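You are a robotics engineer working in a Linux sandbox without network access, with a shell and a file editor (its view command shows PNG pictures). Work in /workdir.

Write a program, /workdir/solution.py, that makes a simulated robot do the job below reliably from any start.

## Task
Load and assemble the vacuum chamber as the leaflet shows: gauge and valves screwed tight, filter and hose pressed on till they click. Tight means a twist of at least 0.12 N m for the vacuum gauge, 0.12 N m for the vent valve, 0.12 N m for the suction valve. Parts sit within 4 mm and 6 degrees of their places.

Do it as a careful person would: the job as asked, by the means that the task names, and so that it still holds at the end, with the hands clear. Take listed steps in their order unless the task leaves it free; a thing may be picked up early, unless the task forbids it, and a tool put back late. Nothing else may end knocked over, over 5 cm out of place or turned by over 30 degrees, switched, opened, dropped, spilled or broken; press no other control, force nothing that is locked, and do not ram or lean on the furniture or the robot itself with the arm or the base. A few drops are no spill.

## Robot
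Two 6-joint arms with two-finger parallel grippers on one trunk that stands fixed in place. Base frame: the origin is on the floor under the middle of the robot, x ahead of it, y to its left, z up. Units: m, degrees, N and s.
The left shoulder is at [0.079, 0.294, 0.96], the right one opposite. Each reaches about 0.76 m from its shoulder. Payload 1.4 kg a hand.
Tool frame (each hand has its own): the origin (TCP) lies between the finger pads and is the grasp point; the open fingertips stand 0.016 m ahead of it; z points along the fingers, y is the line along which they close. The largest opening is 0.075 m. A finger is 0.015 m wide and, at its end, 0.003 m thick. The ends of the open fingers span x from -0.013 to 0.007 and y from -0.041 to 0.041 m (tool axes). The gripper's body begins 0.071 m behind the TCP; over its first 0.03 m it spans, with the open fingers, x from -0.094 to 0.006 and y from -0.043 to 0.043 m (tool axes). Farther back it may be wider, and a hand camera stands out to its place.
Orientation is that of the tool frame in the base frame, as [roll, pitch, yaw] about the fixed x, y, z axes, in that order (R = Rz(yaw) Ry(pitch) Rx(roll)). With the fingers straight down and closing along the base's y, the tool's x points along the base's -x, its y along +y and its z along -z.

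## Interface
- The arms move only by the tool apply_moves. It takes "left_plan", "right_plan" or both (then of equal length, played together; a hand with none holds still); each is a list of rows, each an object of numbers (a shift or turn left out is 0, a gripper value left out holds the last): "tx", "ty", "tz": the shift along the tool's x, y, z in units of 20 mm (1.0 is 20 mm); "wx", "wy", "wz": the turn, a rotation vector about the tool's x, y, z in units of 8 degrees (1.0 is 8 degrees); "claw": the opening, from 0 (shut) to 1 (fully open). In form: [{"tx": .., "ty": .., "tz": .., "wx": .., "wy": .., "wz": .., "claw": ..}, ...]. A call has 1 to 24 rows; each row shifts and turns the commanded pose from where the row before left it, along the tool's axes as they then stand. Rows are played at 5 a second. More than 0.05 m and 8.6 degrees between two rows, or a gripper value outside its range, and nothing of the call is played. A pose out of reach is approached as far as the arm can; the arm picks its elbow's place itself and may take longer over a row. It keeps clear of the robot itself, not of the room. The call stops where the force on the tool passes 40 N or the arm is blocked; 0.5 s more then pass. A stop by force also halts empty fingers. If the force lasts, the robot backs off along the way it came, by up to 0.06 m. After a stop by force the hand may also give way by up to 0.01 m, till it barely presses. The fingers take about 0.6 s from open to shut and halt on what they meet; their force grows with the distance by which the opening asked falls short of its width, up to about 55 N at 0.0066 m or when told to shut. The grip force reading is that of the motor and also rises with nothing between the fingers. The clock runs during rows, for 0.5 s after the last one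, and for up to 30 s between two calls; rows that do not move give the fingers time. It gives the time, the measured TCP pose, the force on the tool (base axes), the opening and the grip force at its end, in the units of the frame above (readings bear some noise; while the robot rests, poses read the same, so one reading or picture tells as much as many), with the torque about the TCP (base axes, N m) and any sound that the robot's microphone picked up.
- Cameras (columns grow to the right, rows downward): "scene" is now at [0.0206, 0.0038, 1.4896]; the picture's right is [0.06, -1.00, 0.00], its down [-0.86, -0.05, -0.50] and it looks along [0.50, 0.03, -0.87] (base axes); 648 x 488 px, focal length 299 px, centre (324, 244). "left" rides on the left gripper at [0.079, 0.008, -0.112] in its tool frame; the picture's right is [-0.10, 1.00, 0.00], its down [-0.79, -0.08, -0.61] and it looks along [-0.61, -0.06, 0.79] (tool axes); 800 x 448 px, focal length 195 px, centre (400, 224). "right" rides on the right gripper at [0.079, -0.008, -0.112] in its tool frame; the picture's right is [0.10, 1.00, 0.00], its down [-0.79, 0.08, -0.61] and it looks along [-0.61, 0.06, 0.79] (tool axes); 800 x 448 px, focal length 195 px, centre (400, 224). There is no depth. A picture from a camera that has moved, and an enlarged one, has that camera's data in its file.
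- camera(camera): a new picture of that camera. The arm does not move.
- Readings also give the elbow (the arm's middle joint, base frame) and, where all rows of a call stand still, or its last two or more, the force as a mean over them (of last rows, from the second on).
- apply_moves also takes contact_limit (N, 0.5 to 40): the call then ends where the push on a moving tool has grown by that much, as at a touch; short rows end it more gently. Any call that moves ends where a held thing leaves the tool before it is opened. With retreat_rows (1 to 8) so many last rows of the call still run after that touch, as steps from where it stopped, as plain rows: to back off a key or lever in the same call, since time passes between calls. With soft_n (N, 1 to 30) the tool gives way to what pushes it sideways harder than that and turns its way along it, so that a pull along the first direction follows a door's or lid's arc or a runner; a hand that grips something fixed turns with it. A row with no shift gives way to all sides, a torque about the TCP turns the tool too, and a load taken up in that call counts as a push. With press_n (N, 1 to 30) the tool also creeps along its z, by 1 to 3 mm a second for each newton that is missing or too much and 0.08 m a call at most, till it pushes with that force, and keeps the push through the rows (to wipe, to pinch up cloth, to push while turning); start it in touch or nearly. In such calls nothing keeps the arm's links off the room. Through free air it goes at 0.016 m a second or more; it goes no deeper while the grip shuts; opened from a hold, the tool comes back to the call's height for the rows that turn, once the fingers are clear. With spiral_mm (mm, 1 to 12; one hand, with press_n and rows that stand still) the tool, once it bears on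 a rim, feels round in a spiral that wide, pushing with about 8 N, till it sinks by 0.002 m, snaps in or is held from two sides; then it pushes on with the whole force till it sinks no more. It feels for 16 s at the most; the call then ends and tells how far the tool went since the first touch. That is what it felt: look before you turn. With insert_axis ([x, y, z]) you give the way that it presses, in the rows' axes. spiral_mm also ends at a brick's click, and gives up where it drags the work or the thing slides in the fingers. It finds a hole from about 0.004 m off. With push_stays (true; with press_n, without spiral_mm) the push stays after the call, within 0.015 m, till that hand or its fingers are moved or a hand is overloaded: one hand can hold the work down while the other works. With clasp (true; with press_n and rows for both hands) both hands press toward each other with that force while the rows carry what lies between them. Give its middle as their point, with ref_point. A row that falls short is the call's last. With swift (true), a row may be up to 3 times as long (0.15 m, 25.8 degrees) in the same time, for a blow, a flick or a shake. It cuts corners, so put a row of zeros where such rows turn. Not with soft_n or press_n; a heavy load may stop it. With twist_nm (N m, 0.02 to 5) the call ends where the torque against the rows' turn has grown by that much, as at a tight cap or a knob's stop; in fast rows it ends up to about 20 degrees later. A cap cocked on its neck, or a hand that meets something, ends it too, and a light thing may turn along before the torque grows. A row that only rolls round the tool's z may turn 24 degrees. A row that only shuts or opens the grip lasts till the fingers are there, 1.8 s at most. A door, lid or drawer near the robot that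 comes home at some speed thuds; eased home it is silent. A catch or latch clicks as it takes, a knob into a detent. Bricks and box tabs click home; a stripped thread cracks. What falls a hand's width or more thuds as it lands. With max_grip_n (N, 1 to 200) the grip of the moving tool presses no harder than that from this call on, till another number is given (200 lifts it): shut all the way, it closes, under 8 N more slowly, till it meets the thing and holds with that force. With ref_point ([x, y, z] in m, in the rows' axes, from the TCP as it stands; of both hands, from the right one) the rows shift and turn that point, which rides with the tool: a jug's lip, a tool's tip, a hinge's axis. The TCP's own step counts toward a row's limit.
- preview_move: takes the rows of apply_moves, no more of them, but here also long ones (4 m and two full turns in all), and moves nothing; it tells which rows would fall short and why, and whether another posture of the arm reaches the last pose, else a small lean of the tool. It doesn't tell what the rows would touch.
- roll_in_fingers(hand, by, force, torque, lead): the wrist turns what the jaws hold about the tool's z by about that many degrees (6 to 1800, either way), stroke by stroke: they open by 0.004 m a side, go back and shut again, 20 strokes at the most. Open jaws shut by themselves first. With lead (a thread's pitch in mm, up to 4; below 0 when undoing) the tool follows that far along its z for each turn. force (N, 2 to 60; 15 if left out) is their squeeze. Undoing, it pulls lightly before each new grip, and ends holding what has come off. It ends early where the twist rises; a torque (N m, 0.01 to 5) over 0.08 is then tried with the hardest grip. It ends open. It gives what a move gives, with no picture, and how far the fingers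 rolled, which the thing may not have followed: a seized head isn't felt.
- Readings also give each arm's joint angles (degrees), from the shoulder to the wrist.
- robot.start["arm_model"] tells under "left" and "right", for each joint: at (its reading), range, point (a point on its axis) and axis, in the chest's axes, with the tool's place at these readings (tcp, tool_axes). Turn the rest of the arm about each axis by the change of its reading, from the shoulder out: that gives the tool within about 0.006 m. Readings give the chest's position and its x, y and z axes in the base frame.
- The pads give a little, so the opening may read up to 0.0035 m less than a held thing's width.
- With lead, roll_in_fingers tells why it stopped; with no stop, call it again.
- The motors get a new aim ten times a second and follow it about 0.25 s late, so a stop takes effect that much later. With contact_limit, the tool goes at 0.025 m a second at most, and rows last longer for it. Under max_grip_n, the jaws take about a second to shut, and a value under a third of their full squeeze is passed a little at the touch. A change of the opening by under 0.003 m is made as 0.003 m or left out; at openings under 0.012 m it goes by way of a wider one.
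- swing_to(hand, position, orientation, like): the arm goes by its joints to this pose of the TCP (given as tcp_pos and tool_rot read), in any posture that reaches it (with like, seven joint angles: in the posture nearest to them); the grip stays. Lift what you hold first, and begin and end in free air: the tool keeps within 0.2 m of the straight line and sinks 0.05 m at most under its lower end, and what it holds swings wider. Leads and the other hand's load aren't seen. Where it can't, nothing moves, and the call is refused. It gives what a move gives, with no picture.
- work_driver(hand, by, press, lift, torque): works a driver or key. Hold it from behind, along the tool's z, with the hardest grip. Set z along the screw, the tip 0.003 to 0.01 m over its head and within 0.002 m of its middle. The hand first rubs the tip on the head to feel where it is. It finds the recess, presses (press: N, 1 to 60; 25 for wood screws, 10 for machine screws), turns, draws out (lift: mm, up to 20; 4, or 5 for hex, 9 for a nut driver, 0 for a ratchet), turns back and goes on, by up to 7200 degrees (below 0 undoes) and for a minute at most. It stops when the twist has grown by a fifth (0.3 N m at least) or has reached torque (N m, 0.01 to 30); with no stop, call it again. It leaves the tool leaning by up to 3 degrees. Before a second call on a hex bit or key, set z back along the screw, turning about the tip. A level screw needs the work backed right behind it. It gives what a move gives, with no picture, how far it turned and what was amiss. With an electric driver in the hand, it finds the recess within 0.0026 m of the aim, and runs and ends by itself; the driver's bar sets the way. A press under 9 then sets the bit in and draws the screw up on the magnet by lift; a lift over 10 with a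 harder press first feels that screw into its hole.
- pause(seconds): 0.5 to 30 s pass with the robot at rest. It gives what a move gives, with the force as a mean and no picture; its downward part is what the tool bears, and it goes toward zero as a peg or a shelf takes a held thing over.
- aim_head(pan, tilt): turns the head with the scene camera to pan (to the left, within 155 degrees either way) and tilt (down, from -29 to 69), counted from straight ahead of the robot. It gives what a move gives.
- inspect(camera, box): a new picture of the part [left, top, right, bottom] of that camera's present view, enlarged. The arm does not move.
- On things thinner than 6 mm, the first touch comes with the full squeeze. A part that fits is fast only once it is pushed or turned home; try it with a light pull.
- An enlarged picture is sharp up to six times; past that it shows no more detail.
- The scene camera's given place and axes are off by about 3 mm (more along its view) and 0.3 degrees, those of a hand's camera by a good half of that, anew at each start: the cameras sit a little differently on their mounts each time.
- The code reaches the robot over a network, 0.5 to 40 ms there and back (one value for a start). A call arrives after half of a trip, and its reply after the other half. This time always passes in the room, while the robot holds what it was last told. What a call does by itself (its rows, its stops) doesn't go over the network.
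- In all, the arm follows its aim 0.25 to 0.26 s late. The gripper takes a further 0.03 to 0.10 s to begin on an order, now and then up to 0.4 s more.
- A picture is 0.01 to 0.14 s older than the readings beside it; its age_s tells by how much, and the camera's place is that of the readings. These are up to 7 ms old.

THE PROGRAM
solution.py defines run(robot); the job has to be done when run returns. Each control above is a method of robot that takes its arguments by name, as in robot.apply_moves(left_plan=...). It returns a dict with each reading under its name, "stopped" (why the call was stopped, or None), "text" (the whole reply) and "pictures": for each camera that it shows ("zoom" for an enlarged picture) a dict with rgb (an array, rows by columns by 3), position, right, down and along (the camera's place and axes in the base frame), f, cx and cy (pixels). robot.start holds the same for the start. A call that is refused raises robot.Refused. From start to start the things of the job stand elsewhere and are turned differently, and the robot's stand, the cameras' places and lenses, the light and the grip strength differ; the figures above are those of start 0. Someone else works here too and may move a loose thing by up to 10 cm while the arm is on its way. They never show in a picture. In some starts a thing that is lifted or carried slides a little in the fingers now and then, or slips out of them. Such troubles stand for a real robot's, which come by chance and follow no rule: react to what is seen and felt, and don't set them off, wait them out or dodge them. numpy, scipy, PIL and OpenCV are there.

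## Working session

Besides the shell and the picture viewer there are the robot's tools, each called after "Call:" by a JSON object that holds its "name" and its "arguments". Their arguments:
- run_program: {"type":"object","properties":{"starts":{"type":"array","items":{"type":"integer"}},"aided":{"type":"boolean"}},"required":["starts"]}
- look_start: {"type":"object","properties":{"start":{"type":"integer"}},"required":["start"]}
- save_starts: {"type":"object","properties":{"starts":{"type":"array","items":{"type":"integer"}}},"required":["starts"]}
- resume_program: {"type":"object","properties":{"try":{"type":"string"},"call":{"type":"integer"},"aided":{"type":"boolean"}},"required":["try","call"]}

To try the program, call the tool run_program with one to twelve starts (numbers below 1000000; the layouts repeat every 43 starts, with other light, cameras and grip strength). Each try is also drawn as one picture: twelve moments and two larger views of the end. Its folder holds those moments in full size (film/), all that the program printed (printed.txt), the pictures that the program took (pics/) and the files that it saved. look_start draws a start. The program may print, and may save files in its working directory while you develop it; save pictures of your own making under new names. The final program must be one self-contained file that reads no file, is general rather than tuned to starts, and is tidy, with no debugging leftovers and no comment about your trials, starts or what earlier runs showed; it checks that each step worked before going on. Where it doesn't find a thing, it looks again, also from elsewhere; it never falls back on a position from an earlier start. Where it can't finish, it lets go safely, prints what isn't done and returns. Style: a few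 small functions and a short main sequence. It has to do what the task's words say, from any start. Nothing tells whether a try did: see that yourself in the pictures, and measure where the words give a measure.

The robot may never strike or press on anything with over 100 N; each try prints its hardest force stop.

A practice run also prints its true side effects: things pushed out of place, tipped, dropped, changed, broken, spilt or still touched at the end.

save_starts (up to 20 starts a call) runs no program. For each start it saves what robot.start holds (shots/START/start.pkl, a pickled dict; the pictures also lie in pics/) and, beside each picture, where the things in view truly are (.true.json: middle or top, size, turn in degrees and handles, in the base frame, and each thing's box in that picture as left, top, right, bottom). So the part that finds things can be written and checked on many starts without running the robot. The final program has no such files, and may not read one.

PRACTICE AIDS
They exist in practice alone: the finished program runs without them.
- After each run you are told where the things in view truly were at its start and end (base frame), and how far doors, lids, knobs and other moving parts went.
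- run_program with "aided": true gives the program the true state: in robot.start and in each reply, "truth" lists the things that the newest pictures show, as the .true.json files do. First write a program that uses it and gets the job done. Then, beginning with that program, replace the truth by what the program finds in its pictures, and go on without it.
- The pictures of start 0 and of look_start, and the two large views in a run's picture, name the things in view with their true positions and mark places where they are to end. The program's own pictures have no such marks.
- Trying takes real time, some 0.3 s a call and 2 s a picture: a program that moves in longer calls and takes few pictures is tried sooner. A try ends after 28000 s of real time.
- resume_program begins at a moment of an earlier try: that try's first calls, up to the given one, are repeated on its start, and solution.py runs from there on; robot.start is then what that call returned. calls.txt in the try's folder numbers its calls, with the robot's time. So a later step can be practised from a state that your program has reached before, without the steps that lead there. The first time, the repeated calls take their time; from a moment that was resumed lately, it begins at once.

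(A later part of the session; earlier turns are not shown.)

```bash
cd /workdir && cat src/h_find.py
```

```text
# ---------------------------------------------------------------- finding the parts

CELL = 0.002
CLEAR = 0.42
PERCHES = {'carrier': [6], 'first cup': [10], 'second cup': [10], 'gasket': [74.5], 'lid': [83], 'filter': [100, 150], 'coupler': [100, 150]}


def likeness(picture, pixels, colours):
    """For each of these colours, how much each of a grid of pixels looks like it (0 to 1)."""
    seen, maps = picture.inside(pixels, 1), picture.sample(pixels) - picture.cast
    grey = seen & (np.abs(maps[..., 1:]) < 0.12).all(-1)
    maps[..., 0] = np.clip(maps[..., 0] - np.median(maps[grey, 0] if grey.any() else maps[..., 0]), -0.65, 0.75)

    def like(colour):
        if colour == 'edge':
            return np.tanh(8 * np.hypot(*np.gradient(maps[..., 0])))
        mean, width = np.float32(COLOURS[colour])
        return np.exp(-0.5 * (((maps - mean) / width) ** 2).sum(-1))
    return {colour: like(colour) * seen for colour in colours}


def square(middle, pitch, half):
    return middle + pitch * np.stack(np.meshgrid(*[np.arange(-half, half + 1)] * 2), -1)


def plan_view(picture, z, colour):
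    """The points of a grid over the bench at that height, and how much each looks like this colour."""
    points = np.stack(np.meshgrid(np.arange(0.12, 0.86, CELL), np.arange(-0.64, 0.74, CELL), [z], indexing='ij'), -1)[:, :, 0]
    small = picture.reduced(picture.on_level(picture.size / 2, z), 1.6 / CELL)
    return points, likeness(small, small.project(points), [colour])[colour]


def unblocked(picture, points, blockers):
    """Which of these points are seen with none of the blockers on the line of sight."""
    rays = unit(points - picture.camera.p).reshape(-1, 3)
    return np.all([np.ones(len(rays), bool), *(body.hit(picture.camera.p, rays)[0] > 8 for body in blockers)], 0).reshape(points.shape[:-1])


def patches(picture, mark, floor, blockers):
    """Where the picture shows patches like this mark, the clearest first."""
    colour, height, inner, outer, _ = mark
    points, like = plan_view(picture, floor + height / 1000, colour)
    n = int((outer + 12) / 1000 / CELL)
    r = np.hypot(*np.mgrid[-n:n + 1, -n:n + 1]) * CELL * 1000
    within, around = (r >= inner) & (r <= outer), (r > outer + 3) & (r < outer + 12)
    response = cv2.filter2D(like, -1, within / within.sum() - 0.5 * around / around.sum(), borderType=cv2.BORDER_CONSTANT)
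    peaks = (response == ndimage.maximum_filter(response, min(n, 20) - 2)) & (response > 0.06)
    points = points[peaks][np.argsort(-response[peaks])]
    return points[unblocked(picture, points, blockers)]


def trace(picture, part, T, grid):
    """For each colour of the part, which pixels of the grid would show it."""
    colours = Body(T, part.solids).hit(picture.camera.p, picture.rays(grid.reshape(-1, 2)))[1].reshape(*grid.shape[:2], 3)
    return {c: np.float32((colours == COLOURS[c][0]).all(-1)) for c in part.colours}


def paint(picture, part, T, grid):
    """A quicker trace for parts without hollows."""
    labels, eye = np.full(grid.shape[:2], 99, np.uint8), carry(inv(T), picture.camera.p)
    for solid in part.solids if part.level else sorted(part.solids, key=lambda s: -length(s.corners.mean(0) - eye)):
        cells = (picture.project(carry(T, solid.corners)) - grid[0, 0]) / (grid[1, 1] - grid[0, 0])
        cv2.fillConvexPoly(labels, cv2.convexHull(np.int32(cells * 16)), list(COLOURS).index(solid.colour), shift=4)
    return {c: np.float32(labels == list(COLOURS).index(c)) for c in part.colours}


def match(picture, part, centre, turns, reach):
    """The pose within reach of centre, in one of these orientations, in which the part's colours match best."""
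    cell = part.radius / 24
    picture = picture.reduced(centre, 2 / cell)
    middle, pitch, slack = picture.project(centre), cell * picture.scale(centre), int(reach / cell)
    like, grid = likeness(picture, square(middle, pitch, 30 + slack), part.colours), square(middle, pitch, 30)
    best, strict = (-np.inf, None), part.level and part.holds
    for R in turns:
        masks = (trace if len(turns) == 1 else paint)(picture, part, frame(R, centre - R @ part.pivot), grid)
        areas = [(cv2.matchTemplate(like[c], mask, cv2.TM_CCORR), mask.sum() + 1e-3) for c, mask in masks.items()]
        _, score, _, place = cv2.minMaxLoc(sum(n ** 0.3 * np.log(0.05 + np.abs(met) / n) if strict else met - 0.25 * n for met, n in areas))
        if score > best[0]:
            best = score, frame(R, picture.on_level(middle + pitch * (np.array(place) - slack), centre[2]) - R @ part.pivot)
    return best[1]


def colour_share(picture, part, blockers):
    """How well the part's colours are seen where they should be (0 to 1); small patches count nearly as much as large ones."""
    picture = picture.reduced(part.middle, 60 / part.radius)
    grid = square(picture.project(part.middle), part.radius / 30 * picture.scale(part.middle), 36)
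    like, rays = likeness(picture, grid, part.colours), picture.rays(grid.reshape(-1, 2))
    shown = np.all([picture.inside(grid).ravel(), *(body.hit(picture.camera.p, rays)[0] > length(part.middle - picture.camera.p) for body in blockers)], 0)
    masks = {c: (mask > 0) & shown.reshape(mask.shape) for c, mask in trace(picture, part, part.T, grid).items()}
    shares = [(np.log(0.05 + like[c][mask].mean()), mask.sum() ** 0.3) for c, mask in masks.items() if mask.sum() > 12]
    return float(np.exp(sum(s * w for s, w in shares) / sum(w for _, w in shares))) if shares else 0.7 * (not masks)


def resting_turns(part, tilts):
    """The orientations in which a part may lie, at these tilts."""
    if part.level:
        return [turn(UP, spin) for spin in part.spins]
    return [turn(UP, yaw) @ turn([0, 1, 0], tilt) @ turn(UP, spin)
            for tilt in tilts for yaw in (range(0, 360, 15) if tilt % 180 else [0]) for spin in part.spins[::6]]


def spin_to_fit(picture, part, blockers=(), within=180):
    """Turns a part about its axis to where its edges agree best with the picture."""
    start, small = part.T, picture.reduced(part.middle, 60 / part.radius)

    def score(spin):
        part.T = spun(start, spin)
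        outline = Outline(small, part, blockers)
        return (outline.agreement() - 0.3) * outline.weight.sum()
    spins = wrap(np.array(part.spins), len(part.spins) * part.spins.step)
    part.T = spun(start, max(spins[np.abs(spins) <= within], key=score))


def put_down(picture, part, floor, supports):
    """Slides a part along the line of sight to the lowest place over the floor where it is clear of the supports."""
    sight = part.middle - picture.camera.p
    part.T = shifted(part.T, sight / sight[2] * (floor - (part.p[2] if part.level else part.hull[:, 2].min())))
    while not part.level and clearance(carry(part.T, part.skin), 0, supports, 0) < -0.003:
        part.T = shifted(part.T, sight / sight[2] * 0.002)


def doubt_of(part, sideways=5, height=3):
    return spread(12 if not part.level else 0.5 if part.p[2] < TABLE + 0.04 else 6, 12 if len(part.spins) > 1 or not part.level else 0, sideways, height)


def settle(picture, part, blockers, reach, within=180):
    """Fits a part that is no more than reach (mm) off to the picture; tells how well it fits (0 to 1)."""
    fit([picture], [part], {part: doubt_of(part, max(reach, 5))}, blockers, (reach, reach / 2))
    if part.holds and len(part.spins) > 1 and within:
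        spin_to_fit(picture, part, blockers, within)
    fit([picture], [part], {part: doubt_of(part, 3, 2)}, blockers, (2, 1, 0.5) if picture.scale(part.middle) > 3000 else (2, 1))
    return (agreement(picture, part, blockers) * colour_share(picture, part, blockers)) ** 0.5


def try_at(picture, part, point, reach, floor, blockers, tilts):
    """Seeks a part, however it is turned, near this point; tells how well it fits."""
    centre = flat(point) + (floor + part.pivot[2]) * UP if part.level else picture.on_level(picture.project(point), floor + 0.014)
    turns = resting_turns(part, tilts)
    part.T = match(picture, part, centre, turns, reach) if part.colours else frame(turns[0], centre - part.pivot)
    return settle(picture, part, blockers, max(3, 60 * part.radius)) if colour_share(picture, part, blockers) > 0.15 else 0.0


def overlap(picture, part, other):
    """Whether a sighting of a part is only the other part seen again."""
    if part.level:
        sight = unit(part.middle - picture.camera.p)
        return length(np.cross(sight, other.middle - picture.camera.p)) < 0.5 * max(part.radius, other.radius)
    return unblocked(picture, carry(part.T, part.skin), [other]).mean() < 0.35


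def locate(picture, parts, others, floor=TABLE):
    """Seeks parts that lie at this height, apart from the others; the clearest sightings count first."""
    found = []
    for part in parts:
        for mark in part.marks:
            for point in patches(picture, mark, floor, others)[:4 if part.level else 10]:
                found.append((try_at(picture, part, point, mark[4] / 1000, floor, others, part.rests), part, part.T))
        part.T, part.score = None, 0
    for score, part, T in sorted(found, key=lambda sighting: -sighting[0]):
        if part.T is None and score > 0.25:
            part.T, part.score = T, score
            if any(overlap(picture, part, other) for other in others + parts if other is not part and other.T is not None):
                part.T, part.score = None, 0


def scan(robot, name, camera=None):
    """A sharp picture of the bench, put together from enlarged pieces of a camera's view."""
    wide = Picture.of(robot.camera(camera=name)['pictures'][name])
    wide.camera = camera or wide.camera
    size, rgb = wide.size // 4, cv2.resize(wide.rgb, None, fx=4, fy=4, interpolation=cv2.INTER_LINEAR)
    pixels = wide.project([(x, y, TABLE) for x in np.arange(0.18, 0.75, 0.04) for y in np.arange(-0.56, 0.66, 0.04)])
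    for left, top in (np.unique(pixels[wide.inside(pixels)] // size, axis=0) * size).astype(int).tolist():
        right, bottom = (size + (left, top)).tolist()
        piece = robot.inspect(camera=name, box=[left, top, right, bottom])['pictures']['zoom']['rgb']
        window = rgb[4 * top:4 * bottom, 4 * left:4 * right]
        window[:] = cv2.convertScaleAbs(cv2.resize(piece, window.shape[1::-1]), alpha=np.median(window) / max(np.median(piece), 1))
    bottom = int(np.clip(pixels[:, 1].max() + 30, 30, wide.size[1]))
    return Picture(rgb[:4 * bottom], 4 * wide.f, 4 * wide.centre + 1.5, wide.camera)


def perches(part):
    """The heights in and on the chamber at which a part may have been left."""
    return [TABLE + height / 1000 for height in PERCHES.get(part.name, [100])]


def search(bench, picture, parts, heights=(TABLE,)):
    """Seeks these parts in a picture; each keeps its clearest sighting."""
    for floor, group in product(heights, [[part] for part in parts if part.level] + [[part for part in parts if not part.level]]):
        supports = [part for part in [bench.parts['holder'], *bench.chamber() * (floor > TABLE)] if part.T is not None and part not in group]
        former = [(part.score, part.T) for part in group]
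        locate(picture, group, bench.known(*supports, *group), floor)
        for part, (score, T) in zip(group, former):
            if part.score > max(score, CLEAR * (floor > TABLE)):
                put_down(picture, part, floor, supports)
            else:
                part.score, part.T = score, T


def off_its_seat(picture, lid):
    """Whether the lid, as it has just been seen, lies beside the gasket's middle."""
    fits, gasket = [], Body(None, lid.base.solids)
    for gasket.T in (lid.base.T, frame(p=lid.p - 0.0085 * UP)):
        fit([picture], [gasket], {gasket: spread(0.3, 0, 5, 1)}, reaches=(6, 3, 1.5))
        fits.append((agreement(picture, gasket), length(flat(gasket.p - lid.p))))
    return max(fits)[1] > 0.007


def follow_chamber(bench, picture):
    """Finds the chamber again, with all that is in and on it."""
    chamber, lid = bench.chamber(), bench.parts['lid']
    guide = next(bench.parts[name] for name in ('lid', 'gasket', 'pot') if bench.parts[name] in chamber)
    before, score = guide.T, guide.score
    locate(picture, [guide], [], before[2, 3])
    if guide is lid and lid.score > CLEAR and off_its_seat(picture, lid):
        lid.base = None
        return
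    shift = flat(guide.p - before[:3, 3]) if guide.score > CLEAR else np.zeros(3)
    guide.T, guide.score = before, score
    for part in chamber if length(shift) > 0.005 else ():
        part.T = shifted(part.T, shift)
    for part in [part for part in chamber if part.level and len(part.spins) > 1][-1:] if length(shift) > 0.015 else ():
        before = part.T
        spin_to_fit(picture, part, chamber, 60)
        for other in chamber:
            other.T = other.T if other is part else part.T @ inv(before) @ other.T


def find_hose(bench, picture):
    """Notes where the hose runs, apart from its end at the coupler."""
    points, like = plan_view(picture, TABLE + 0.008, 'blue')
    blue = like > 0.3
    points = points[ndimage.binary_opening(blue, np.ones((2, 2))) & ~ndimage.binary_dilation(ndimage.binary_opening(blue, np.ones((9, 9))), iterations=5)]
    points = points[unblocked(picture, points, [part for part in bench.known() if 'blue' in part.colours or part.name == 'leaflet'])]
    for part in bench.known():
        if 'blue' in part.colours and not part.level:
            points = points[np.linalg.norm(points - part.middle, axis=1) > 0.04]
    bench.hose = Cloud(points)


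def front_of(picture, pot):
    """The bearing of the pot's label, if that is toward the robot, else of the robot."""
    bearings = np.arange(110, 250, 0.5)
    wall = np.array([[pot.p + 0.08 * heading(b) + z * UP for b in bearings] for z in np.arange(0.03, 0.056, 0.002)])
    yellow = ((picture.sample(picture.project(wall)) - picture.cast)[..., 2] > 0.3).mean(0)
    label = np.convolve(np.minimum(yellow, 0.5) - 0.25, np.ones(101), 'same')
    return bearings[label.argmax()] if label.max() > 12 else 180


def find_room(bench, picture):
    """Notes bare spots on the bench, among the things."""
    points, like = plan_view(picture, TABLE, 'edge')
    bare = ndimage.maximum_filter(ndimage.uniform_filter(like, 4), 31) < 0.45
    places = [part.middle[:2] for part in bench.known() if part.score > CLEAR or part.level] + ([] if bench.area is None else list(bench.area.points))
    if len(places) < 4:
        raise Trouble('the parts are not seen')
    bench.area, spots = Delaunay(places), points[::18, ::18][bare[::18, ::18]]
    bench.spots = spots[(bench.area.find_simplex(spots[:, None, :2] + ring_points(0.02, 0, 4)[:, :2]) >= 0).all(1)]


def survey(bench):
    """Finds everything anew with the head's camera."""
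    with suppress(Trouble):
        park(bench)
    picture, pot = scan(bench.robot, 'scene'), bench.parts['pot']
    for part in bench.known(*bench.chamber()):
        part.T, part.score = None, 0
    if pot.T is not None:
        follow_chamber(bench, picture)
    search(bench, picture, [part for part in bench.parts.values() if part.T is None and part.base is None])
    for part in bench.parts.values():
        if part.holds and not part.base and part.score < CLEAR:
            search(bench, picture, [part], perches(part))
    if bench.chamber() == [pot]:
        pot.T = frame(turn(UP, front_of(picture, pot) + 90), pot.p)
    find_hose(bench, picture)
    find_room(bench, picture)
    return picture


def look_from(bench, arm, x, y):
    """A sharp picture of the bench from the camera of a hand, taken over this place."""
    park(bench, *(other for other in bench.arms if other is not arm))
    travel(bench, arm, tool_down([x, y * SIDE[arm.hand], TABLE + 0.23], 0, 20 + 150 * max(0, x - 0.45)))
    return scan(bench.robot, arm.hand, Body(arm.tool @ arm.eye))


def look_for(bench, part):
    """Seeks a part that has not been seen clearly, from nearer and from other sides, on the bench and on the chamber."""
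    for (x, y), arm in product(((0.58, 0.2), (0.42, 0.42), (0.36, 0.12)), bench.arms):
        if part.score > CLEAR or part.base:
            break
        with suppress(Trouble):
            search(bench, look_from(bench, arm, x, y), [part], [TABLE, *perches(part)])
    if part.T is None:
        raise Trouble(f'the {part.name} is nowhere to be seen')
    part.score = max(part.score, CLEAR + 0.01)


def wrist_guess(arm, picture, parts, blockers):
    """Offsets of the wrist's joints that bring the parts' outlines near to the picture's edges."""
    outlines = [Outline(picture, part, blockers) for part in parts]
    points, normals, contrast = [np.vstack(x)[::3] for x in zip(*((o.points(), o.normals(), unit(o.contrast)) for o in outlines))]
    coarse = picture.reduced(points.mean(0), picture.scale(points.mean(0)) / 3)

    def score(offsets):
        arm.set_errors(np.r_[0, 0, 0, offsets, np.zeros(9)])
        picture.camera.T = arm.tool @ arm.eye
        pixels = coarse.project(points)[None]
        return np.tanh(3 * ((coarse.sample(pixels + 0.6 * normals) - coarse.sample(pixels - 0.6 * normals))[0] * contrast).sum(1)).sum()
    score(max(product(np.arange(-6, 6.1, 1.2), repeat=3), key=score))


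def calibrate(bench, arm):
    """Learns the arm's errors from how its camera sees the large parts."""
    parts, sightings, side = [part for part in bench.known() if part.level and (part.holds or part.name == 'pot')], [], -SIDE[arm.hand]

    def misfit(errors):
        arm.set_errors(errors * ERROR_SPREAD)
        misses = [errors]
        for q, read, points, seen in sightings:
            local = carry(inv(arm.corrected(q, read) @ arm.eye), points)
            misses.append(np.cross(local, unit(seen)).ravel() / 0.001 * (6 / len(points)) ** 0.5)
        return np.concatenate(misses)

    for x, y, yaw, pitch in ((0.42, 0.14, 25, 15), (0.42, 0.1, 95, 5), (0.45, 0.08, 35, 40), (0.42, 0.16, -50, 5)):
        travel(bench, arm, tool_down([x, -side * y, TABLE + 0.18], side * yaw, pitch))
        picture, hand = arm.look(), arm.bodies()[:1]
        if not sightings:
            wrist_guess(arm, picture, parts, [*hand, *parts])
        fit([picture], parts, {picture.camera: spread(1, 1, 5, 5)}, arm.bodies()[:1], (10, 5, 2.5))
        outlines = [o for o in (Outline(picture, part, [*hand, *parts]) for part in parts) if o.agreement() > 0.4]
        if len(outlines) > 1:
            points = np.vstack([o.points()[::8] for o in outlines])
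            sightings.append((arm.q, arm.read, points, carry(inv(picture.camera.T), points)))
            misfit(least_squares(misfit, arm.errors / ERROR_SPREAD, diff_step=1e-3, x_scale=1.0).x)
    if len(sightings) < 2:
        raise Trouble(f'the {arm.hand} camera does not see the parts')
    park(bench, arm)
```

```bash
cd /workdir && cat src/i_job.py src/k_main.py
```

```text
# ---------------------------------------------------------------- taking and placing

SLIDES = [frame(turn([0, 1, 0], tilt), (x, 0, z)) for tilt, (x, z) in
          product((0, 14, -14, 28, -28), ((0, 0), (0, 0.008), (0.008, 0), (-0.008, 0)))]


def inspect_part(bench, arm, part):
    """Measures a loose part with the hand's camera."""
    picture = arm.look(part.middle + (part.hull - part.middle) * (1 + 0.02 / part.radius))
    blockers, before, middle = bench.blockers(part), part.T, part.middle
    score, T = settle(picture, part, blockers, 8, 10 if part.level else 180), part.T
    for tilts in (part.rests, PROPPED * (not part.level)):
        if tilts and score < (0.45 if part.level else 0.65 if tilts is part.rests else 0.5):
            anew = try_at(picture, part, middle, 0.03, before[2, 3] if part.level else middle[2] - 0.014, blockers, tilts)
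            score, T = (anew, part.T) if anew > score else (score, T)
    part.T, part.score = T if score > 0.33 else before, score
    if score <= 0.33:
        raise Trouble(f'the {part.name} is not where it was')
    part.sharp = agreement(picture, part, blockers)


def fit_load(picture, part, T, blockers):
    """Fits a part in the hand to the picture, from the pose T on; gives how well its edges agree, and its pose."""
    part.T, keyed = T, len(part.spins) > 1
    fit([picture], [part], {part: spread(6, 8 * keyed, 4, 4)}, blockers, (8, 4, 2))
    if keyed and not part.level:
        spin_to_fit(picture, part, blockers, 45)
    fit([picture], [part], {part: spread(3, 5 * keyed, 2, 2)}, blockers, (2, 1, 0.5))
    return agreement(picture, part, blockers), part.T


def inspect_load(bench, arm):
    """Measures how the part lies in the fingers; if it fits worse than before, it may have slid."""
    part, best = arm.load, (0, None)
    part.T = arm.tool @ arm.held
    picture, blockers = arm.look(part.middle + (part.hull - part.middle) * (1 + 0.006 / part.radius)), bench.blockers(part)
    for k, slide in enumerate(SLIDES):
        sharp, T = fit_load(picture, part, arm.tool @ slide @ arm.held, blockers)
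        best = (sharp, T) if sharp > best[0] * 1.08 else best
        if best[0] > max(0.85 * part.sharp, 0.35):
            break
    part.sharp, part.T = best if best[0] > 0.3 else (0, arm.tool @ arm.held)
    if not part.sharp:
        raise Trouble(f'the {part.name} has slid in the fingers')
    arm.held = inv(arm.tool) @ part.T


def inspect_chamber(bench, arm, base, doubt=0.004):
    """Measures the chamber, and most closely this part of it."""
    chamber, keyed = bench.chamber(), len(base.spins) > 1
    picture, blockers = arm.look(np.vstack([part.hull for part in chamber])), bench.blockers()
    shift, missed = best_shift(picture, chamber, blockers, (TABLE - bench.parts['pot'].p[2]) * (doubt > 0.003) / 2 * UP, doubt)
    if missed > 0.7:
        raise Trouble(f'the {base.name} is not where it was')
    for part in chamber:
        part.T = shifted(part.T, shift)
    fit([picture], [base], {base: spread(0, 700 * doubt * keyed, 0.7, 0.4)}, blockers, (3, 1.5, 0.8) if keyed else (1, 0.7))


def hover_over(grasp):
    """The tool's pose over a grasp, with the fingertips clear of the part."""
    T = grasp.part.T @ grasp.pose
    return shifted(T, UP * np.clip(grasp.part.hull[:, 2].max() + 0.026 - T[2, 3], 0.025, 0.05))


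def approach(bench, part, choose):
    """Brings a hand over the part, till the grasp that is chosen after a close look is the one that it hovers over."""
    for looks in range(5):
        if (move := choose(grasps(bench, part))) is None:
            raise OutOfReach(f'no hand can take the {part.name} toward its place')
        grasp, goal = move
        if looks and hovers(grasp.arm, part.T @ grasp.pose):
            return grasp, goal
        park(bench, *(arm for arm in bench.arms if arm is not grasp.arm))
        travel(bench, grasp.arm, grasp.arm.raised(hover_over(grasp), 0.015), grasp.opening)
        inspect_part(bench, grasp.arm, part)
    raise Trouble(f'no grasp on the {part.name} holds up to a close look')


def pick(bench, grasp, lift=HOVER):
    arm, part = grasp.arm, grasp.part
    for _ in range(3):
        arm.creep(hover_over(grasp), 0.0015)
        before = part.T
        inspect_part(bench, arm, part)
        if len(part.spins) > 1 and not part.level:
            grasp.pose = spun(np.eye(4), bearing((inv(part.T) @ before)[:3, 0])) @ grasp.pose
        if gap(part.T, before)[0] < 0.003:
            break
    stopped = arm.line(part.T @ grasp.pose, 0.005, opening=grasp.opening, contact_limit=12)
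    if not stopped or gap(arm.tool, part.T @ grasp.pose)[0] < 0.004:
        arm.grip(0, part.squeeze)
    if abs(arm.width - grasp.width + 0.002) > 0.005:
        bench.misses.append(part.T @ grasp.pose)
        raise Trouble(f'the fingers missed the {part.name}')
    arm.load, arm.held, part.origin = part, inv(arm.tool) @ part.T, part.T
    if arm.rise(lift) or arm.width < 0.005:
        raise Trouble(f'the {part.name} did not come up')
    inspect_load(bench, arm)


def let_go(arm, lift=HOVER):
    """Opens the fingers a little and takes them up and away."""
    if arm.load:
        arm.load.T, arm.load = arm.tool @ arm.held, None
    arm.lag = np.zeros(6)
    arm.relax()
    arm.grip(arm.width + 0.012)
    arm.rise(lift)


def take_hold(bench, part):
    """Grips a part where it stands, as straight from above as can be; gives the arm."""
    def choose(options):
        return min(((grasp, None) for grasp in options), key=lambda move: move[0].cost + 5 * move[0].pose[2, 2], default=None)

    grasp, _ = approach(bench, part, choose)
    pick(bench, grasp, 0)
    return grasp.arm


def lay_down(bench, arm, goal):
    travel(bench, arm, arm.raised(goal @ inv(arm.held), 0.035))
    inspect_load(bench, arm)
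    arm.creep(shifted(goal, 0.012 * UP) @ inv(arm.held), 0.002)
    arm.line(shifted(goal, -0.003 * UP) @ inv(arm.held), 0.003)
    part = arm.load
    let_go(arm)
    part.T = goal


def move_roughly(bench, grasp, goal, lift=HOVER):
    """Grips something without a close look, and takes it to the goal."""
    arm, part, down = grasp.arm, grasp.part, -0.002 * UP
    park(bench, *(other for other in bench.arms if other is not arm))
    travel(bench, arm, hover_over(grasp), grasp.opening)
    arm.creep(hover_over(grasp), 0.002)
    arm.line(shifted(part.T @ grasp.pose, down), 0.005, contact_limit=10)
    arm.grip(0, 20)
    if arm.width < 0.003:
        bench.misses.append(part.T @ grasp.pose)
        raise Trouble(f'the fingers missed the {part.name}')
    arm.load, arm.held, part.origin = part, inv(arm.tool) @ part.T, part.T
    arm.rise(lift)
    travel(bench, arm, arm.raised(goal @ inv(arm.held), lift))
    arm.line(shifted(goal @ inv(arm.held), -down), 0.005, contact_limit=10)
    let_go(arm)


def shift_aside(bench, part):
    """Takes a small part that cannot be gripped well, if need be by its hose, to where it can."""
    here, hose = part.T, bench.hose.spaced(part.middle, 0.045, 0.25) if part.spare else []
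    ends = [part.middle + share * part.pivot[2] * part.axis for share in (0, 0.7, -0.7)]
    options = next(filter(None, (snatches(bench, part, point) for point in [*ends, *hose])), [])
    goals = [(shifted(yawed(here, yaw), flat(spot - part.middle)), cost + abs(yaw) / 60)
             for spot, cost in free_spots(bench, part, part.middle) if length(spot - part.middle) > 0.06 for yaw in range(-90, 91, 30)]
    for _ in range(8):
        if (move := best_move(bench, options, goals)) is None:
            break
        part.T = move[1]
        onward, part.T = grasps(bench, part), here
        if len(onward) > 10:
            return move_roughly(bench, *move)
        goals = [(goal, cost) for goal, cost in goals if length(goal[:3, 3] - move[1][:3, 3]) > 0.04]
    raise Trouble(f'no hand can get at the {part.name}')


def fetch(bench, part, goals):
    """Picks a part up, by way of other places if that is needed; gives the arm, and the goal that it can bring the part to."""
    def choose(options):
        return best_move(bench, options, goals) or by_stopover(bench, part, options, goals)

    for _ in range(4):
        grasp, _ = approach(bench, part, choose)
        pick(bench, grasp)
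        arm = grasp.arm
        if (move := choose([Grasp(arm, part, inv(arm.held), arm.width, arm.width, 0)])) is None:
            raise Trouble(f'the {part.name} cannot be set down as it is held')
        if any(move[1] is goal for goal, _ in goals):
            return arm, move[1]
        lay_down(bench, arm, move[1])
    raise Trouble(f'the {part.name} comes no nearer to its place')


def line_up(bench, arm, base, offset):
    """Brings the part in the hand exactly over its place, at this offset from the base. A wide part first stays aside to clear the view."""
    part, top = arm.load, arm.raised(base.T @ offset @ inv(arm.held), arm.load.hover[0])
    asides = [shifted(top, 0.05 * heading(bearing(-top[:3, 0]) + way)) for way in (0, 50, -50, 100, -100) if part.radius > 0.07]
    travel(bench, arm, next((T for T in asides if joint_room(arm.posture(T)) > 3 and crowding(arm, T, arm.width, bench.obstacles(part)) == 0), top))
    for k in range(5):
        inspect_load(bench, arm)
        inspect_chamber(bench, arm, base, 0.0015 if k else 0.004)
        place = base.T @ offset
        if k and length(flat(part.p - place[:3, 3])) < 0.0007 + 0.0002 * k and angle(part.axis, UP) < 1.5:
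            return
        arm.creep(shifted(place, part.hover[1] * UP) @ inv(arm.held), 0.0008, arm.held[:3, 3])


def bring(bench, part, base, offsets):
    """Fetches a part and holds it over one of these places on the base, each with a cost; gives the arm and the place."""
    arm, goal = fetch(bench, part, [(base.T @ offset, cost) for offset, cost in offsets])
    offset = inv(base.T) @ goal
    line_up(bench, arm, base, offset)
    return arm, offset


def any_turn(offset):
    return [(spun(offset, spin), 0) for spin in range(0, 360, 10)]


def sits(bench, arm, part, base, offset, limits=(0.0035, 0.003, 3)):
    """Whether the hand's camera sees a part, which has been let go, in its place: no more aside, too high or tilted than the limits."""
    inspect_chamber(bench, arm, base)
    part.T = base.T @ offset
    picture, blockers = arm.look(part.hull), bench.blockers(part)
    for reaches in ((5, 2.5), (1.5, 0.8)):
        fit([picture], [part], {part: spread(3, 10 * (len(part.spins) > 1), 3, 3)}, blockers, reaches)
    if agreement(picture, part, blockers) < 0.25:
        raise Trouble(f'the {part.name} is not seen in its place')
    miss = inv(base.T @ offset) @ part.T
    if np.greater([length(miss[:2, 3]), miss[2, 3], angle(miss[:3, 2], UP)], limits).any():
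        return False
    part.T = base.T @ offset @ frame(turn(UP, bearing(miss[:3, 0])), flat(carry(miss, 1.5 * part.pivot[2] * UP)))
    return True


def seat(bench, part, base, offsets):
    """Sets a part into one of these places on the base."""
    for _ in range(3):
        arm, offset = bring(bench, part, base, offsets)
        arm.line(shifted(base.T @ offset, -0.002 * UP) @ inv(arm.held), 0.004)
        let_go(arm, max(part.hover[0] - 0.02, HOVER))
        if sits(bench, arm, part, base, offset):
            part.base = base
            return
    raise Trouble(f'the {part.name} does not sit right')
# ---------------------------------------------------------------- the job

STAGES = [(load_carrier, ['carrier']), (load_cup, ['first cup', 'second cup']), (fit_gasket, ['gasket']), (close_lid, ['lid']),
          (screw_on, ['gauge', 'suction valve', 'vent valve']), (press_on, ['filter', 'coupler'])]


def put_back(bench, arm):
    """Sets the part in the hand down where it came from or, with no way there, on what is under it."""
    with suppress(Trouble):
        arm.rise(0.03)
        travel(bench, arm, arm.raised(arm.load.origin @ inv(arm.held), 0.035))
    if arm.load:
        drop = carry(arm.tool @ arm.held, arm.load.corners)[:, 2].min() - TABLE + 0.003
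        depths = takewhile(lambda depth: joint_room(arm.posture(shifted(arm.tool, -depth * UP))) > 0, np.arange(0, drop + 0.004, 0.004))
        arm.line(shifted(arm.tool, -max(depths, default=0) * UP), 0.004, contact_limit=8)


def clear_hands(bench):
    """Puts down what a hand still holds, and takes the hands away."""
    for arm in bench.arms:
        with suppress(Trouble):
            if arm.load and arm.width > 0.004 and not arm.load.clicked:
                put_back(bench, arm)
        with suppress(Trouble):
            if arm.load or arm.tool[2, 3] < TABLE + 0.2:
                let_go(arm, 0.06)
    for arm in bench.arms:
        with suppress(Trouble):
            park(bench, arm)


def attempt(bench, step, part):
    pot, lid = bench.parts['pot'], bench.parts['lid']
    look_for(bench, pot)
    if part.name in STUDS and not lid.base:
        attempt(bench, close_lid, lid)
    look_for(bench, part)
    try:
        step(bench, part)
    except OutOfReach:
        if not part.level and not part.base:
            shift_aside(bench, part)
        raise


def do_stage(bench, step, names, undone):
    """Does a step for each of its parts; after a mishap it looks at everything anew, and the part goes to the end of the line."""
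    line = list(names)
    for _ in range(5 + 4 * len(names)):
        name = line.pop(0)
        try:
            attempt(bench, step, bench.parts[name])
            undone.remove(name)
        except (Trouble, bench.robot.Refused) as trouble:
            print(trouble)
            line.append(name)
            clear_hands(bench)
            survey(bench)
        if not line:
            return
    raise Trouble('too many mishaps')


def run(robot):
    bench, undone = Bench(robot), [name for _, names in STAGES for name in names]
    try:
        robot.aim_head(pan=0, tilt=60)
        survey(bench)
        for arm in bench.arms:
            calibrate(bench, arm)
        for step, names in STAGES:
            if step in (screw_on, fit_gasket):
                survey(bench)
            do_stage(bench, step, names, undone)
    except (Trouble, robot.Refused) as trouble:
        print(f'{trouble}; not done: {", ".join(undone)}')
    clear_hands(bench)
```

```bash
cd /workdir && cat src/j_steps.py; cat hooks.py; cat x5.py; cat lq.sh; cat ed.py
```

```text
# ---------------------------------------------------------------- the steps of the leaflet

FULL_THREAD = 3 * 360
STEADY = 6


def under_hose(bench, middle, radius):
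    return int((np.linalg.norm(bench.hose.points[:, :2] - middle[:2], axis=1) < radius).sum())


def draw_out(bench, part):
    """Draws a flat part out from under the hose."""
    obstacles, goals = bench.obstacles(part, bench.table, bench.hose), []
    for way, distance in product(range(0, 360, 15), np.arange(0.06, 0.25, 0.03)):
        stations = [shifted(part.T, heading(way) * step) for step in np.linspace(0.02, distance, 6)]
        on_bench = bench.area.find_simplex(stations[-1][:2, 3]) >= 0
        if on_bench and min(clearance(carry(T, part.skin), 0, obstacles) for T in stations) > 0.004:
            crossed = sum(under_hose(bench, T[:3, 3], 0.09) for T in stations) * distance
            goals.append((stations[-1], crossed / 100 + under_hose(bench, stations[-1][:3, 3], 0.115) / 20 + 4 * distance))

    grasp, goal = approach(bench, part, lambda options: best_move(bench, options, goals))
    pick(bench, grasp, 0.006)
    arm = grasp.arm
    arm.line(shifted(goal, 0.006 * UP) @ inv(arm.held), 0.008)
    arm.line(shifted(goal, -0.002 * UP) @ inv(arm.held), 0.003)
    let_go(arm)


def lift_hose_off(bench, part):
    """Takes the hose by a piece beside a part, and lays it down farther off."""
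    away = heading(70 * np.sign(part.p[1] - bench.parts['pot'].p[1]))
    inmost = bench.hose.points[bench.hose.tree.query(part.p)[1]]
    piece = Part('hose', [Round('blue', (-4, 4), 4)], [], rests=(90,))
    for point in bench.hose.spaced(inmost, 0, 0.12):
        piece.T = frame(p=flat(point) + (TABLE + 0.004) * UP)
        goals = [(shifted(piece.T, away * (far - (point - part.p) @ away)), abs(far - 0.14) * 20) for far in (0.12, 0.14, 0.16)]
        if move := best_move(bench, snatches(bench, piece, piece.p), goals):
            return move_roughly(bench, *move, 0.05 if length(flat(inmost - part.p)) > 0.06 else 0.11)
    raise Trouble(f'no hand can take the hose off the {part.name}')


def uncover(bench, part, means):
    for _ in range(3):
        if under_hose(bench, part.p, part.corners[:, 0].max() - 0.004) < 10:
            return
        means(bench, part)
        survey(bench)
        look_for(bench, part)


def load_carrier(bench, carrier):
    uncover(bench, carrier, lift_hose_off)
    seat(bench, carrier, bench.parts['pot'], [(spun(at(0, 0, 6), spin), 0) for spin in (0, 180)])


def load_cup(bench, cup):
    carrier = bench.parts['carrier']
    free = [ring for ring in (at(42.1, 0, 3.8), at(-42.1, 0, 3.8))
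            if not any(part.base is carrier and gap(part.T, carrier.T @ ring)[0] < 0.03 for part in bench.known())]
    seat(bench, cup, carrier, [offset for ring in free for offset in any_turn(ring)])


def fit_gasket(bench, gasket):
    uncover(bench, gasket, draw_out)
    seat(bench, gasket, bench.parts['pot'], any_turn(at(0, 0, 74.5)))


def close_lid(bench, lid):
    gasket, pot = bench.parts['gasket'], bench.parts['pot']
    seat(bench, lid, gasket, [(spun(at(0, 0, 8.5), bearing(pot.T[:3, 0]) - bearing(gasket.T[:3, 0])), 0)])


def stud_of(part, height):
    return at(*PORTS[STUDS[part.name]][:2], height)


def swing(arm, T, first, last, press=0.0, **options):
    """Turns the tool about the vertical, from so many degrees clockwise of the pose T to so many."""
    angles = np.linspace(first, last, int(abs(last - first) / 7.8) + 2)
    return arm.play(arm.aims_along([yawed(T, -a) for a in angles], press), **options)


def stand_on(bench, part, lid, offsets):
    """Stands a fitting on its stud or nipple, with a bit of a turn to help it down; gives the arm, which still holds it."""
    arm, offset = bring(bench, part, lid, offsets)
    for _ in range(4):
        place = lid.T @ offset
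        arm.line(shifted(place, -0.002 * UP) @ inv(arm.held), 0.002)
        turns = (spun(place, -spin) @ inv(arm.held) for spin in range(0, 11 if part.spare else 41, 5))
        poses = list(takewhile(lambda T: joint_room(arm.posture(T)) > 2 and crowding(arm, T, arm.width, bench.obstacles(part)) < 1, turns))
        poses = [arm.tool, *(poses or [arm.tool])]
        arm.play(arm.aims_along(poses, 3))
        arm.relax()
        if part.clicked:
            return arm
        inspect_load(bench, arm)
        inspect_chamber(bench, arm, lid)
        miss = carry(inv(lid.T @ offset), part.p)
        if length(miss[:2]) < 0.007 and miss[2] < (0.0035 if length(miss[:2]) < 0.0025 else 0.001):
            return arm
        arm.play(arm.aims_along(poses[::-1]))
        arm.rise(0.02)
        line_up(bench, arm, lid, offset)
    raise Trouble(f'the {part.name} does not find its place on the lid')


def wind(arm, start, sweep, loose):
    """One stroke: in one go as far as the fitting is surely loose, then by steps. Gives the turn, and whether the fitting came to a stand."""
    def gone():
        return (bearing(start[:3, 1]) - bearing(arm.tool[:3, 1]) + 30) % 360 - 30

    arm.line(start, press=STEADY)
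    if loose > 10 and swing(arm, start, 0, min(loose, sweep), STEADY, twist_nm=0.45):
        arm.line(yawed(start, -gone()), press=STEADY)
    while (before := gone()) < sweep - 4:
        swing(arm, start, before, before + 5, STEADY)
        if gone() - before < 2.3:
            return gone(), True
    return gone(), False


def stands(bench, arm, part, height, slack):
    """Whether a fitting is seen on its stud, no more than slack (m) over this height."""
    lid = bench.parts['lid']
    part.T = lid.T @ stud_of(part, height)
    spin_to_fit(arm.look(part.hull), part, bench.blockers(part))
    with suppress(Trouble):
        return sits(bench, arm, part, lid, inv(lid.T) @ part.T, (0.006, slack, 7))


def tighten(bench, part, lid):
    """Screws a fitting down, stroke by stroke, till it holds against the wrist; gives the arm."""
    stud, opening = stud_of(part, 23), (part.holds[0][2] + 20) / 1000
    planned = (lid.T @ stud)[:3, 3]
    arm, first, sweep = best_stroke(bench, part, planned)
    park(bench, *(other for other in bench.arms if other is not arm))
    travel(bench, arm, arm.raised(first, 0.05), opening)
    if not part.turned and not stands(bench, arm, part, 25.5, 0.007):
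        part.base = None
        raise Trouble(f'the {part.name} does not stand on its stud')
    for k in range(6 * 360 // sweep):
        start = shifted(first, (lid.T @ stud)[:3, 3] - planned)
        if k:
            arm.nudge_to(start)
        else:
            arm.creep(arm.raised(start, 0.04), 0.0015)
            arm.line(start, 0.006)
        arm.grip(0, 45)
        if arm.width < 0.015:
            part.base = None
            raise Trouble(f'the {part.name} has left its stud')
        gone, halted = wind(arm, start, sweep, 0.86 * FULL_THREAD - part.turned)
        part.turned += gone
        arm.relax()
        arm.grip(opening)
        if halted and (part.turned > 0.8 * FULL_THREAD or gone < 5):
            return arm
        swing(arm, start, gone, 0)
        inspect_chamber(bench, arm, lid)
    raise Trouble(f'the {part.name} does not get tight')


def true_up(bench, lid):
    """Turns the lid back by its knob if it has crept round."""
    def askew():
        return wrap(bearing(lid.T[:3, 0]) - bearing(bench.parts['pot'].T[:3, 0]))

    if abs(askew()) > 3.5 and grasps(bench, lid):
        arm = take_hold(bench, lid)
        for _ in range(4):
            if abs(askew()) > 1.2:
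                arm.line(yawed(lid.T, -askew() - 2 * np.sign(askew())) @ inv(arm.held))
                arm.relax()
                inspect_load(bench, arm)
        let_go(arm, 0.06)
        lid.T = frame(turn(UP, bearing(lid.T[:3, 0])), carry(lid.base.T, 0.0085 * UP))
        inspect_chamber(bench, arm, lid)


def make_fast(bench, arm, part, height):
    """Notes how a fitting on its seat is turned; from then on it is a piece of the lid."""
    lid = bench.parts['lid']
    part.T = lid.T @ spun(stud_of(part, height), bearing((inv(lid.T) @ part.T)[:3, 0]))
    if len(part.spins) > 1:
        spin_to_fit(arm.look(part.hull), part, bench.blockers(part))
    lid.absorb(part)


def screw_on(bench, part):
    lid = bench.parts['lid']
    if part.base is None:
        let_go(stand_on(bench, part, lid, any_turn(stud_of(part, 25.5))))
        part.base, part.turned = lid, 0
    if part.T is not None:
        arm = tighten(bench, part, lid)
        arm.rise(0.05)
        if not stands(bench, arm, part, 20.7, 0.004):
            raise Trouble(f'the {part.name} is not down on its seat')
        make_fast(bench, arm, part, 20.7)
    true_up(bench, lid)


def push_home(arm, lid):
    """Presses the fitting in the hand down, harder and harder, till it clicks."""
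    part = arm.load
    home = frame(turn(UP, bearing(part.T[:3, 0])), (lid.T @ stud_of(part, 61.4))[:3, 3]) @ inv(arm.held)
    for press in range(3, 28, 4):
        if part.clicked or arm.line(home, 0.003, press) or length(flat(arm.tool[:3, 3] - home[:3, 3])) > 0.007 or gap(arm.tool, home)[1] > 6:
            break
    let_go(arm, 0.09)


def press_on(bench, part):
    lid = bench.parts['lid']
    offsets = any_turn(stud_of(part, 69.5))
    if part.spare:
        offsets = [(offset, abs(wrap(bearing(offset[:3, 0]) - 110)) / 60) for offset, _ in offsets]
    for k in range(3):
        if not part.clicked:
            arm = take_hold(bench, part) if k else stand_on(bench, part, lid, offsets)
            push_home(arm, lid)
            if part.clicked:
                make_fast(bench, arm, part, 61.4)
    if not part.clicked:
        raise Trouble(f'the {part.name} does not click home')
    true_up(bench, lid)
import sys, time, os, traceback, pickle, glob; sys.path.insert(0,'/workdir/src')
import dev
LOG=None; R=None; B=None; PICS=[]; DEPTH=[0,0]; TAKEN=[]; CASES=("inspect_part","inspect_load","inspect_chamber","sits")
def say(*a):
    global LOG
    if LOG is None: LOG=open('out.txt','a')
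    print('[%d %ds]'%(R.n,R.t)+' '*DEPTH[0],*a,file=LOG,flush=True)
def mm(v): return (np.asarray(v)*1000).round(1)
TRUE={'pot':'chamber pot','carrier':'cup carrier','first cup':'silicone cup','second cup':'silicone cup','gasket':'rim gasket','lid':'chamber lid','gauge':'vacuum gauge','filter':'air filter','coupler':'hose coupler','holder':'fittings holder'}
def true_of(part,T=None):
    L=[t for t in (T or R.truth) if t['name']==TRUE.get(part.name,part.name)]
    return min(L,key=lambda t:length(t['centre']-part.middle) if part.T is not None else 0) if L else None
def mid(p): return carry(p.T,[*p.pivot[:2],p.pivot[2]])
def err(part):
    t=true_of(part); return 'none' if not t or part.T is None else '%s tilt %.0f/%.0f'%(mm(mid(part)-t['centre']),angle(part.axis,UP),t['tilt'])
def txt(r): return ' | '.join(l for l in r['text'].split('\n') if not l.startswith(('left_','right_','chest','head','left joints','right joints','time_s')))
def pose_txt(arm,T): return '%s %s pitch %.0f yaw %.0f'%(arm.hand,mm(T[:3,3]).round(),np.degrees(np.arctan2(-T[2,0],-T[2,2])),wrap(bearing(T[:3,1])-90))
_look=Arm.look
def look(self,points=None):
    p=_look(self,points); PICS.append(p); del PICS[:-3]; TAKEN.append((cv2.imencode('.png',np.uint8(p.rgb),[16,1])[1],p.f,p.centre,p.camera.T)); return p
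Arm.look=look
def overlay(tag,parts):
    p=PICS[-1]; blockers=B.blockers(); os_=[Outline(p,b,blockers) for b in parts if b.T is not None]
    name='f%04d_%s.jpg'%(R.n,tag.replace(' ','_')); cv2.imwrite(name,dev.draw(p,os_,gain=min(2.5,110/np.median(p.rgb))),[1,75])
    return '%s %s'%(name,[round(agreement(p,b,blockers),2) for b in parts if b.T is not None])
def traced(name,after=None,quiet=False):
    f=globals()[name]
    def g(*a,**k):
        t=time.process_time(); names=[getattr(x,'name',getattr(x,'hand','')) for x in a if hasattr(x,'name') or hasattr(x,'hand')]
        if not quiet: say('>',name,*names)
        DEPTH[0]+=1; r=None; case=name in CASES and snapshot((B,a,k,R.truth)); n0=R.n; del TAKEN[:len(TAKEN)*(not DEPTH[1])]; DEPTH[1]+=bool(case)
        try:
            r=f(*a,**k); return r
        except Trouble as e: say('TROUBLE in',name,e); raise
        finally:
            DEPTH[0]-=1; DEPTH[1]-=bool(case)
            if case and not DEPTH[1]: pickle.dump((name,case,TAKEN[:],R.truth),open('case_%04d_%s.pkl'%(R.n,name),'wb'))
            if after:
                try: say('<',name,*names,after(r,*a,**k))
                except Exception as e: say('<',name,'?',repr(e)[:60])
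    globals()[name]=g
traced('inspect_part',lambda r,b,a,p:(overlay('part_'+p.name,[p]),err(p)),True)
traced('inspect_load',lambda r,b,a:(overlay('load_'+a.load.name,[a.load]),err(a.load),'w %.1f'%(1000*a.width)),True)
traced('inspect_chamber',lambda r,b,a,p,*k:(overlay('base_'+p.name,[p]+[o for o in b.chamber() if o is not p]),err(p),'yaw %.1f/%s'%(bearing(p.T[:3,0]),(true_of(p) or {}).get('yaw')),a.load and 'rel %s'%mm(carry(inv(p.T),a.load.p))),True)
traced('sits',lambda r,b,a,p,base,off,*k:(r,overlay('sits_'+p.name,[p]),err(p),mm((inv(base.T@off)@p.T)[:3,3])),True)
traced('approach',lambda r,*a:'%s cost %.1f open %.0f hold %s -> %s'%(pose_txt(r[0].arm,r[0].part.T@r[0].pose),r[0].cost,1000*r[0].opening,mm(r[0].pose[:3,3]),pose_txt(r[0].arm,r[1]@r[0].pose)))
traced('survey',lambda r,b:' '.join('%s %s'%(p.name[:4],'---' if p.T is None else int(length(mm(flat(p.middle-true_of(p)['centre'])))) if true_of(p) else '?') for p in b.parts.values() if not p.base),True)
traced('search',lambda r,b,pic,ps,*h:' '.join('%s %.2f %s'%(p.name,p.score,err(p)) for p in ps) if len(ps)==1 else '',True)
traced('calibrate',lambda r,b,a:(a.errors[:6].round(1),mm(a.errors[6:9])),True)
traced('best_stroke',lambda r,*a:(pose_txt(r[0],r[1]),r[2]),True)
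traced('wind',lambda r,arm,s,sw,loose:('at %.0f +%.0f'%(0.86*1080-loose,r[0]),r[1],'w %.1f'%(1000*arm.width),' '.join(STEPS[-8:]),STEPS.clear()),True)
for n in ('pick','lay_down','line_up','draw_out','lift_hose_off','stand_on','take_hold','tighten','clear_hands','put_back','shift_aside','move_roughly','push_home','look_from','true_up'):
    if n in globals(): traced(n)
STEPS=[]
_swing=swing
def swing(arm,T,first,last,press=0.0,**o):
    r=_swing(arm,T,first,last,press,**o)
    if press: STEPS.append('%.1f%s/%.2f'%(wrap(bearing(T[:3,1])-bearing(arm.tool[:3,1])-last),'!'*bool(r),arm.reply[arm.hand+'_moment'][2]))
    return r
_line=Arm.line
def line(self,goal,step=0.015,press=0.0,**o):
    r=_line(self,goal,step,press,**o)
    if sys._getframe(1).f_code.co_name=='push_home': say('press',press,'off',mm(self.tool[:3,3]-goal[:3,3]),'deg %.1f'%gap(self.tool,goal)[1],'F',self.reply[self.hand+'_wrist_force'],'w %.1f'%(1000*self.width),r)
    return r
Arm.line=line
_note=Arm.note
def note(self,reply):
    _note(self,reply)
    odd=[l for l in reply.get('text','').split('\n') if l and not l.startswith(('left_','right_','chest','head','left joints','right joints','time_s'))]
    if R and R.n and odd: say('TEXT',' | '.join(odd)[:160])
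    if R and R.t>globals().get('CAP',2000): say('CAP'); raise Stop
Arm.note=note
class Saver(pickle.Pickler):
    def persistent_id(s,o):
        if o is R: return 'robot'
        if isinstance(o,type) and globals().get(o.__name__) is o and o.__module__==Bench.__module__: return o.__name__
class Light(Saver):
    def persistent_id(s,o):
        if isinstance(o,np.ndarray) and o.ndim==3 and o.size>1e5: return 'BIG'
        return Saver.persistent_id(s,o)
BIG=None
def snapshot(x):
    import io
    f=io.BytesIO(); Light(f).dump(x); return f.getvalue()
class Loader(pickle.Unpickler):
    def persistent_load(s,n): return R if n=='robot' else globals()[n]
def save_state(tag):
    for a in B.arms: a.reply={k:v for k,v in a.reply.items() if k!='pictures'}
    Saver(open('state_%d.pkl'%R.n,'wb')).dump((B,tag)); say('STATE',R.n,tag)
def saving(step):
    def g(bench,part):
        save_state(part.name); step(bench,part); say('DONE',part.name)
    g.__name__=step.__name__; return g
class Stop(Exception): pass
_Bench=Bench.__init__
def _init(self,robot):
    cv2.setNumThreads(1)
    global B
    B=self; _Bench(self,robot)
Bench.__init__=_init
_do_stage=do_stage
TROUBLES=[0]
_clear=clear_hands
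def clear_hands(bench):
    TROUBLES[0]+=1
    if TROUBLES[0]>globals().get('MAXT',3): raise Stop
    _clear(bench)
def do_stage(bench,step,names,undone): _do_stage(bench,saving(step),names,undone)
_run=run
def final_truth():
    T=R.camera(camera='scene').get('truth') or []; pot=[t for t in T if t['name']=='chamber pot']
    for t in T:
        if t['name'] in TRUE.values() or 'valve' in t['name']: say('END',t['name'],mm(np.array(t['centre'])-(pot[0]['centre'] if pot else 0)),t['yaw'],t['tilt'])
def load_state(path,call):
    global B
    import io
    f=glob.glob('/workdir/runs/%s/state_%d.pkl'%(path,call))
    if f: B,tag=Loader(open(f[0],'rb')).load()
    else: B,tag=Loader(io.BytesIO(pickle.load(open(glob.glob('/workdir/runs/%s/case_%04d_*.pkl'%(path,call+1))[0],'rb'))[1])).load()[0],None
    now=R.pause(seconds=0.5)
    for a in B.arms: a.note(now)
    class Fake: start=dict(now,pictures={h:dict(rgb=np.zeros((64,64,3)),f=1,cx=0,cy=0,right=[1,0,0],down=[0,1,0],along=[0,0,1],position=[0,0,0]) for h in SIDE})
    new=Bench.__new__(Bench); _Bench(new,Fake); B.trunk=new.trunk
    for k,v in vars(new).items(): vars(B).setdefault(k,v)
    for a,n in zip(B.arms,new.arms):
        for k,v in vars(n).items(): vars(a).setdefault(k,v)
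    for n,p in new.parts.items():
        for k,v in vars(p).items():
            if k in ('holds','squeeze','hover','spare','marks','rests','spins') or k not in vars(B.parts[n]): setattr(B.parts[n],k,v)
    return B,tag
def go_on(bench,tag):
    undone=[n for _,names in STAGES for n in names]; undone=undone[undone.index(tag):]
    for step,names in STAGES:
        names=[n for n in names if n in undone]
        if names:
            if tag not in names and step in (screw_on,fit_gasket): survey(bench)
            do_stage(bench,step,names,undone)
    park(bench)
def run(robot):
    global R
    R=dev.Log(robot); t=time.process_time()
    try:
        if 'RESUME' in globals():
            state=load_state(*RESUME); globals().get('resumed',go_on)(*state)
        else: _run(R)
    except Stop: pass
    except Exception: say(traceback.format_exc()); print(traceback.format_exc()[-500:])
    say('cpu',round(time.process_time()-t)); final_truth()
MAXT=7; CAP=1900
#!/bin/bash
W=${W:-170} ./lg.sh $@ | sed -e 's/, 0\.0\b//g; s/TEXT.*: the force.*/STOP/; s/ tilt 0\/0,//' | grep -v "TypeError\|search $\|> pick\|> approach\|> clear_hands\|> stand_on"
def sub(path,old,new,count=1):
    s=open('/workdir/'+path).read(); assert old in s,(path,old); open('/workdir/'+path,'w').write(s.replace(old,new,count))
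```

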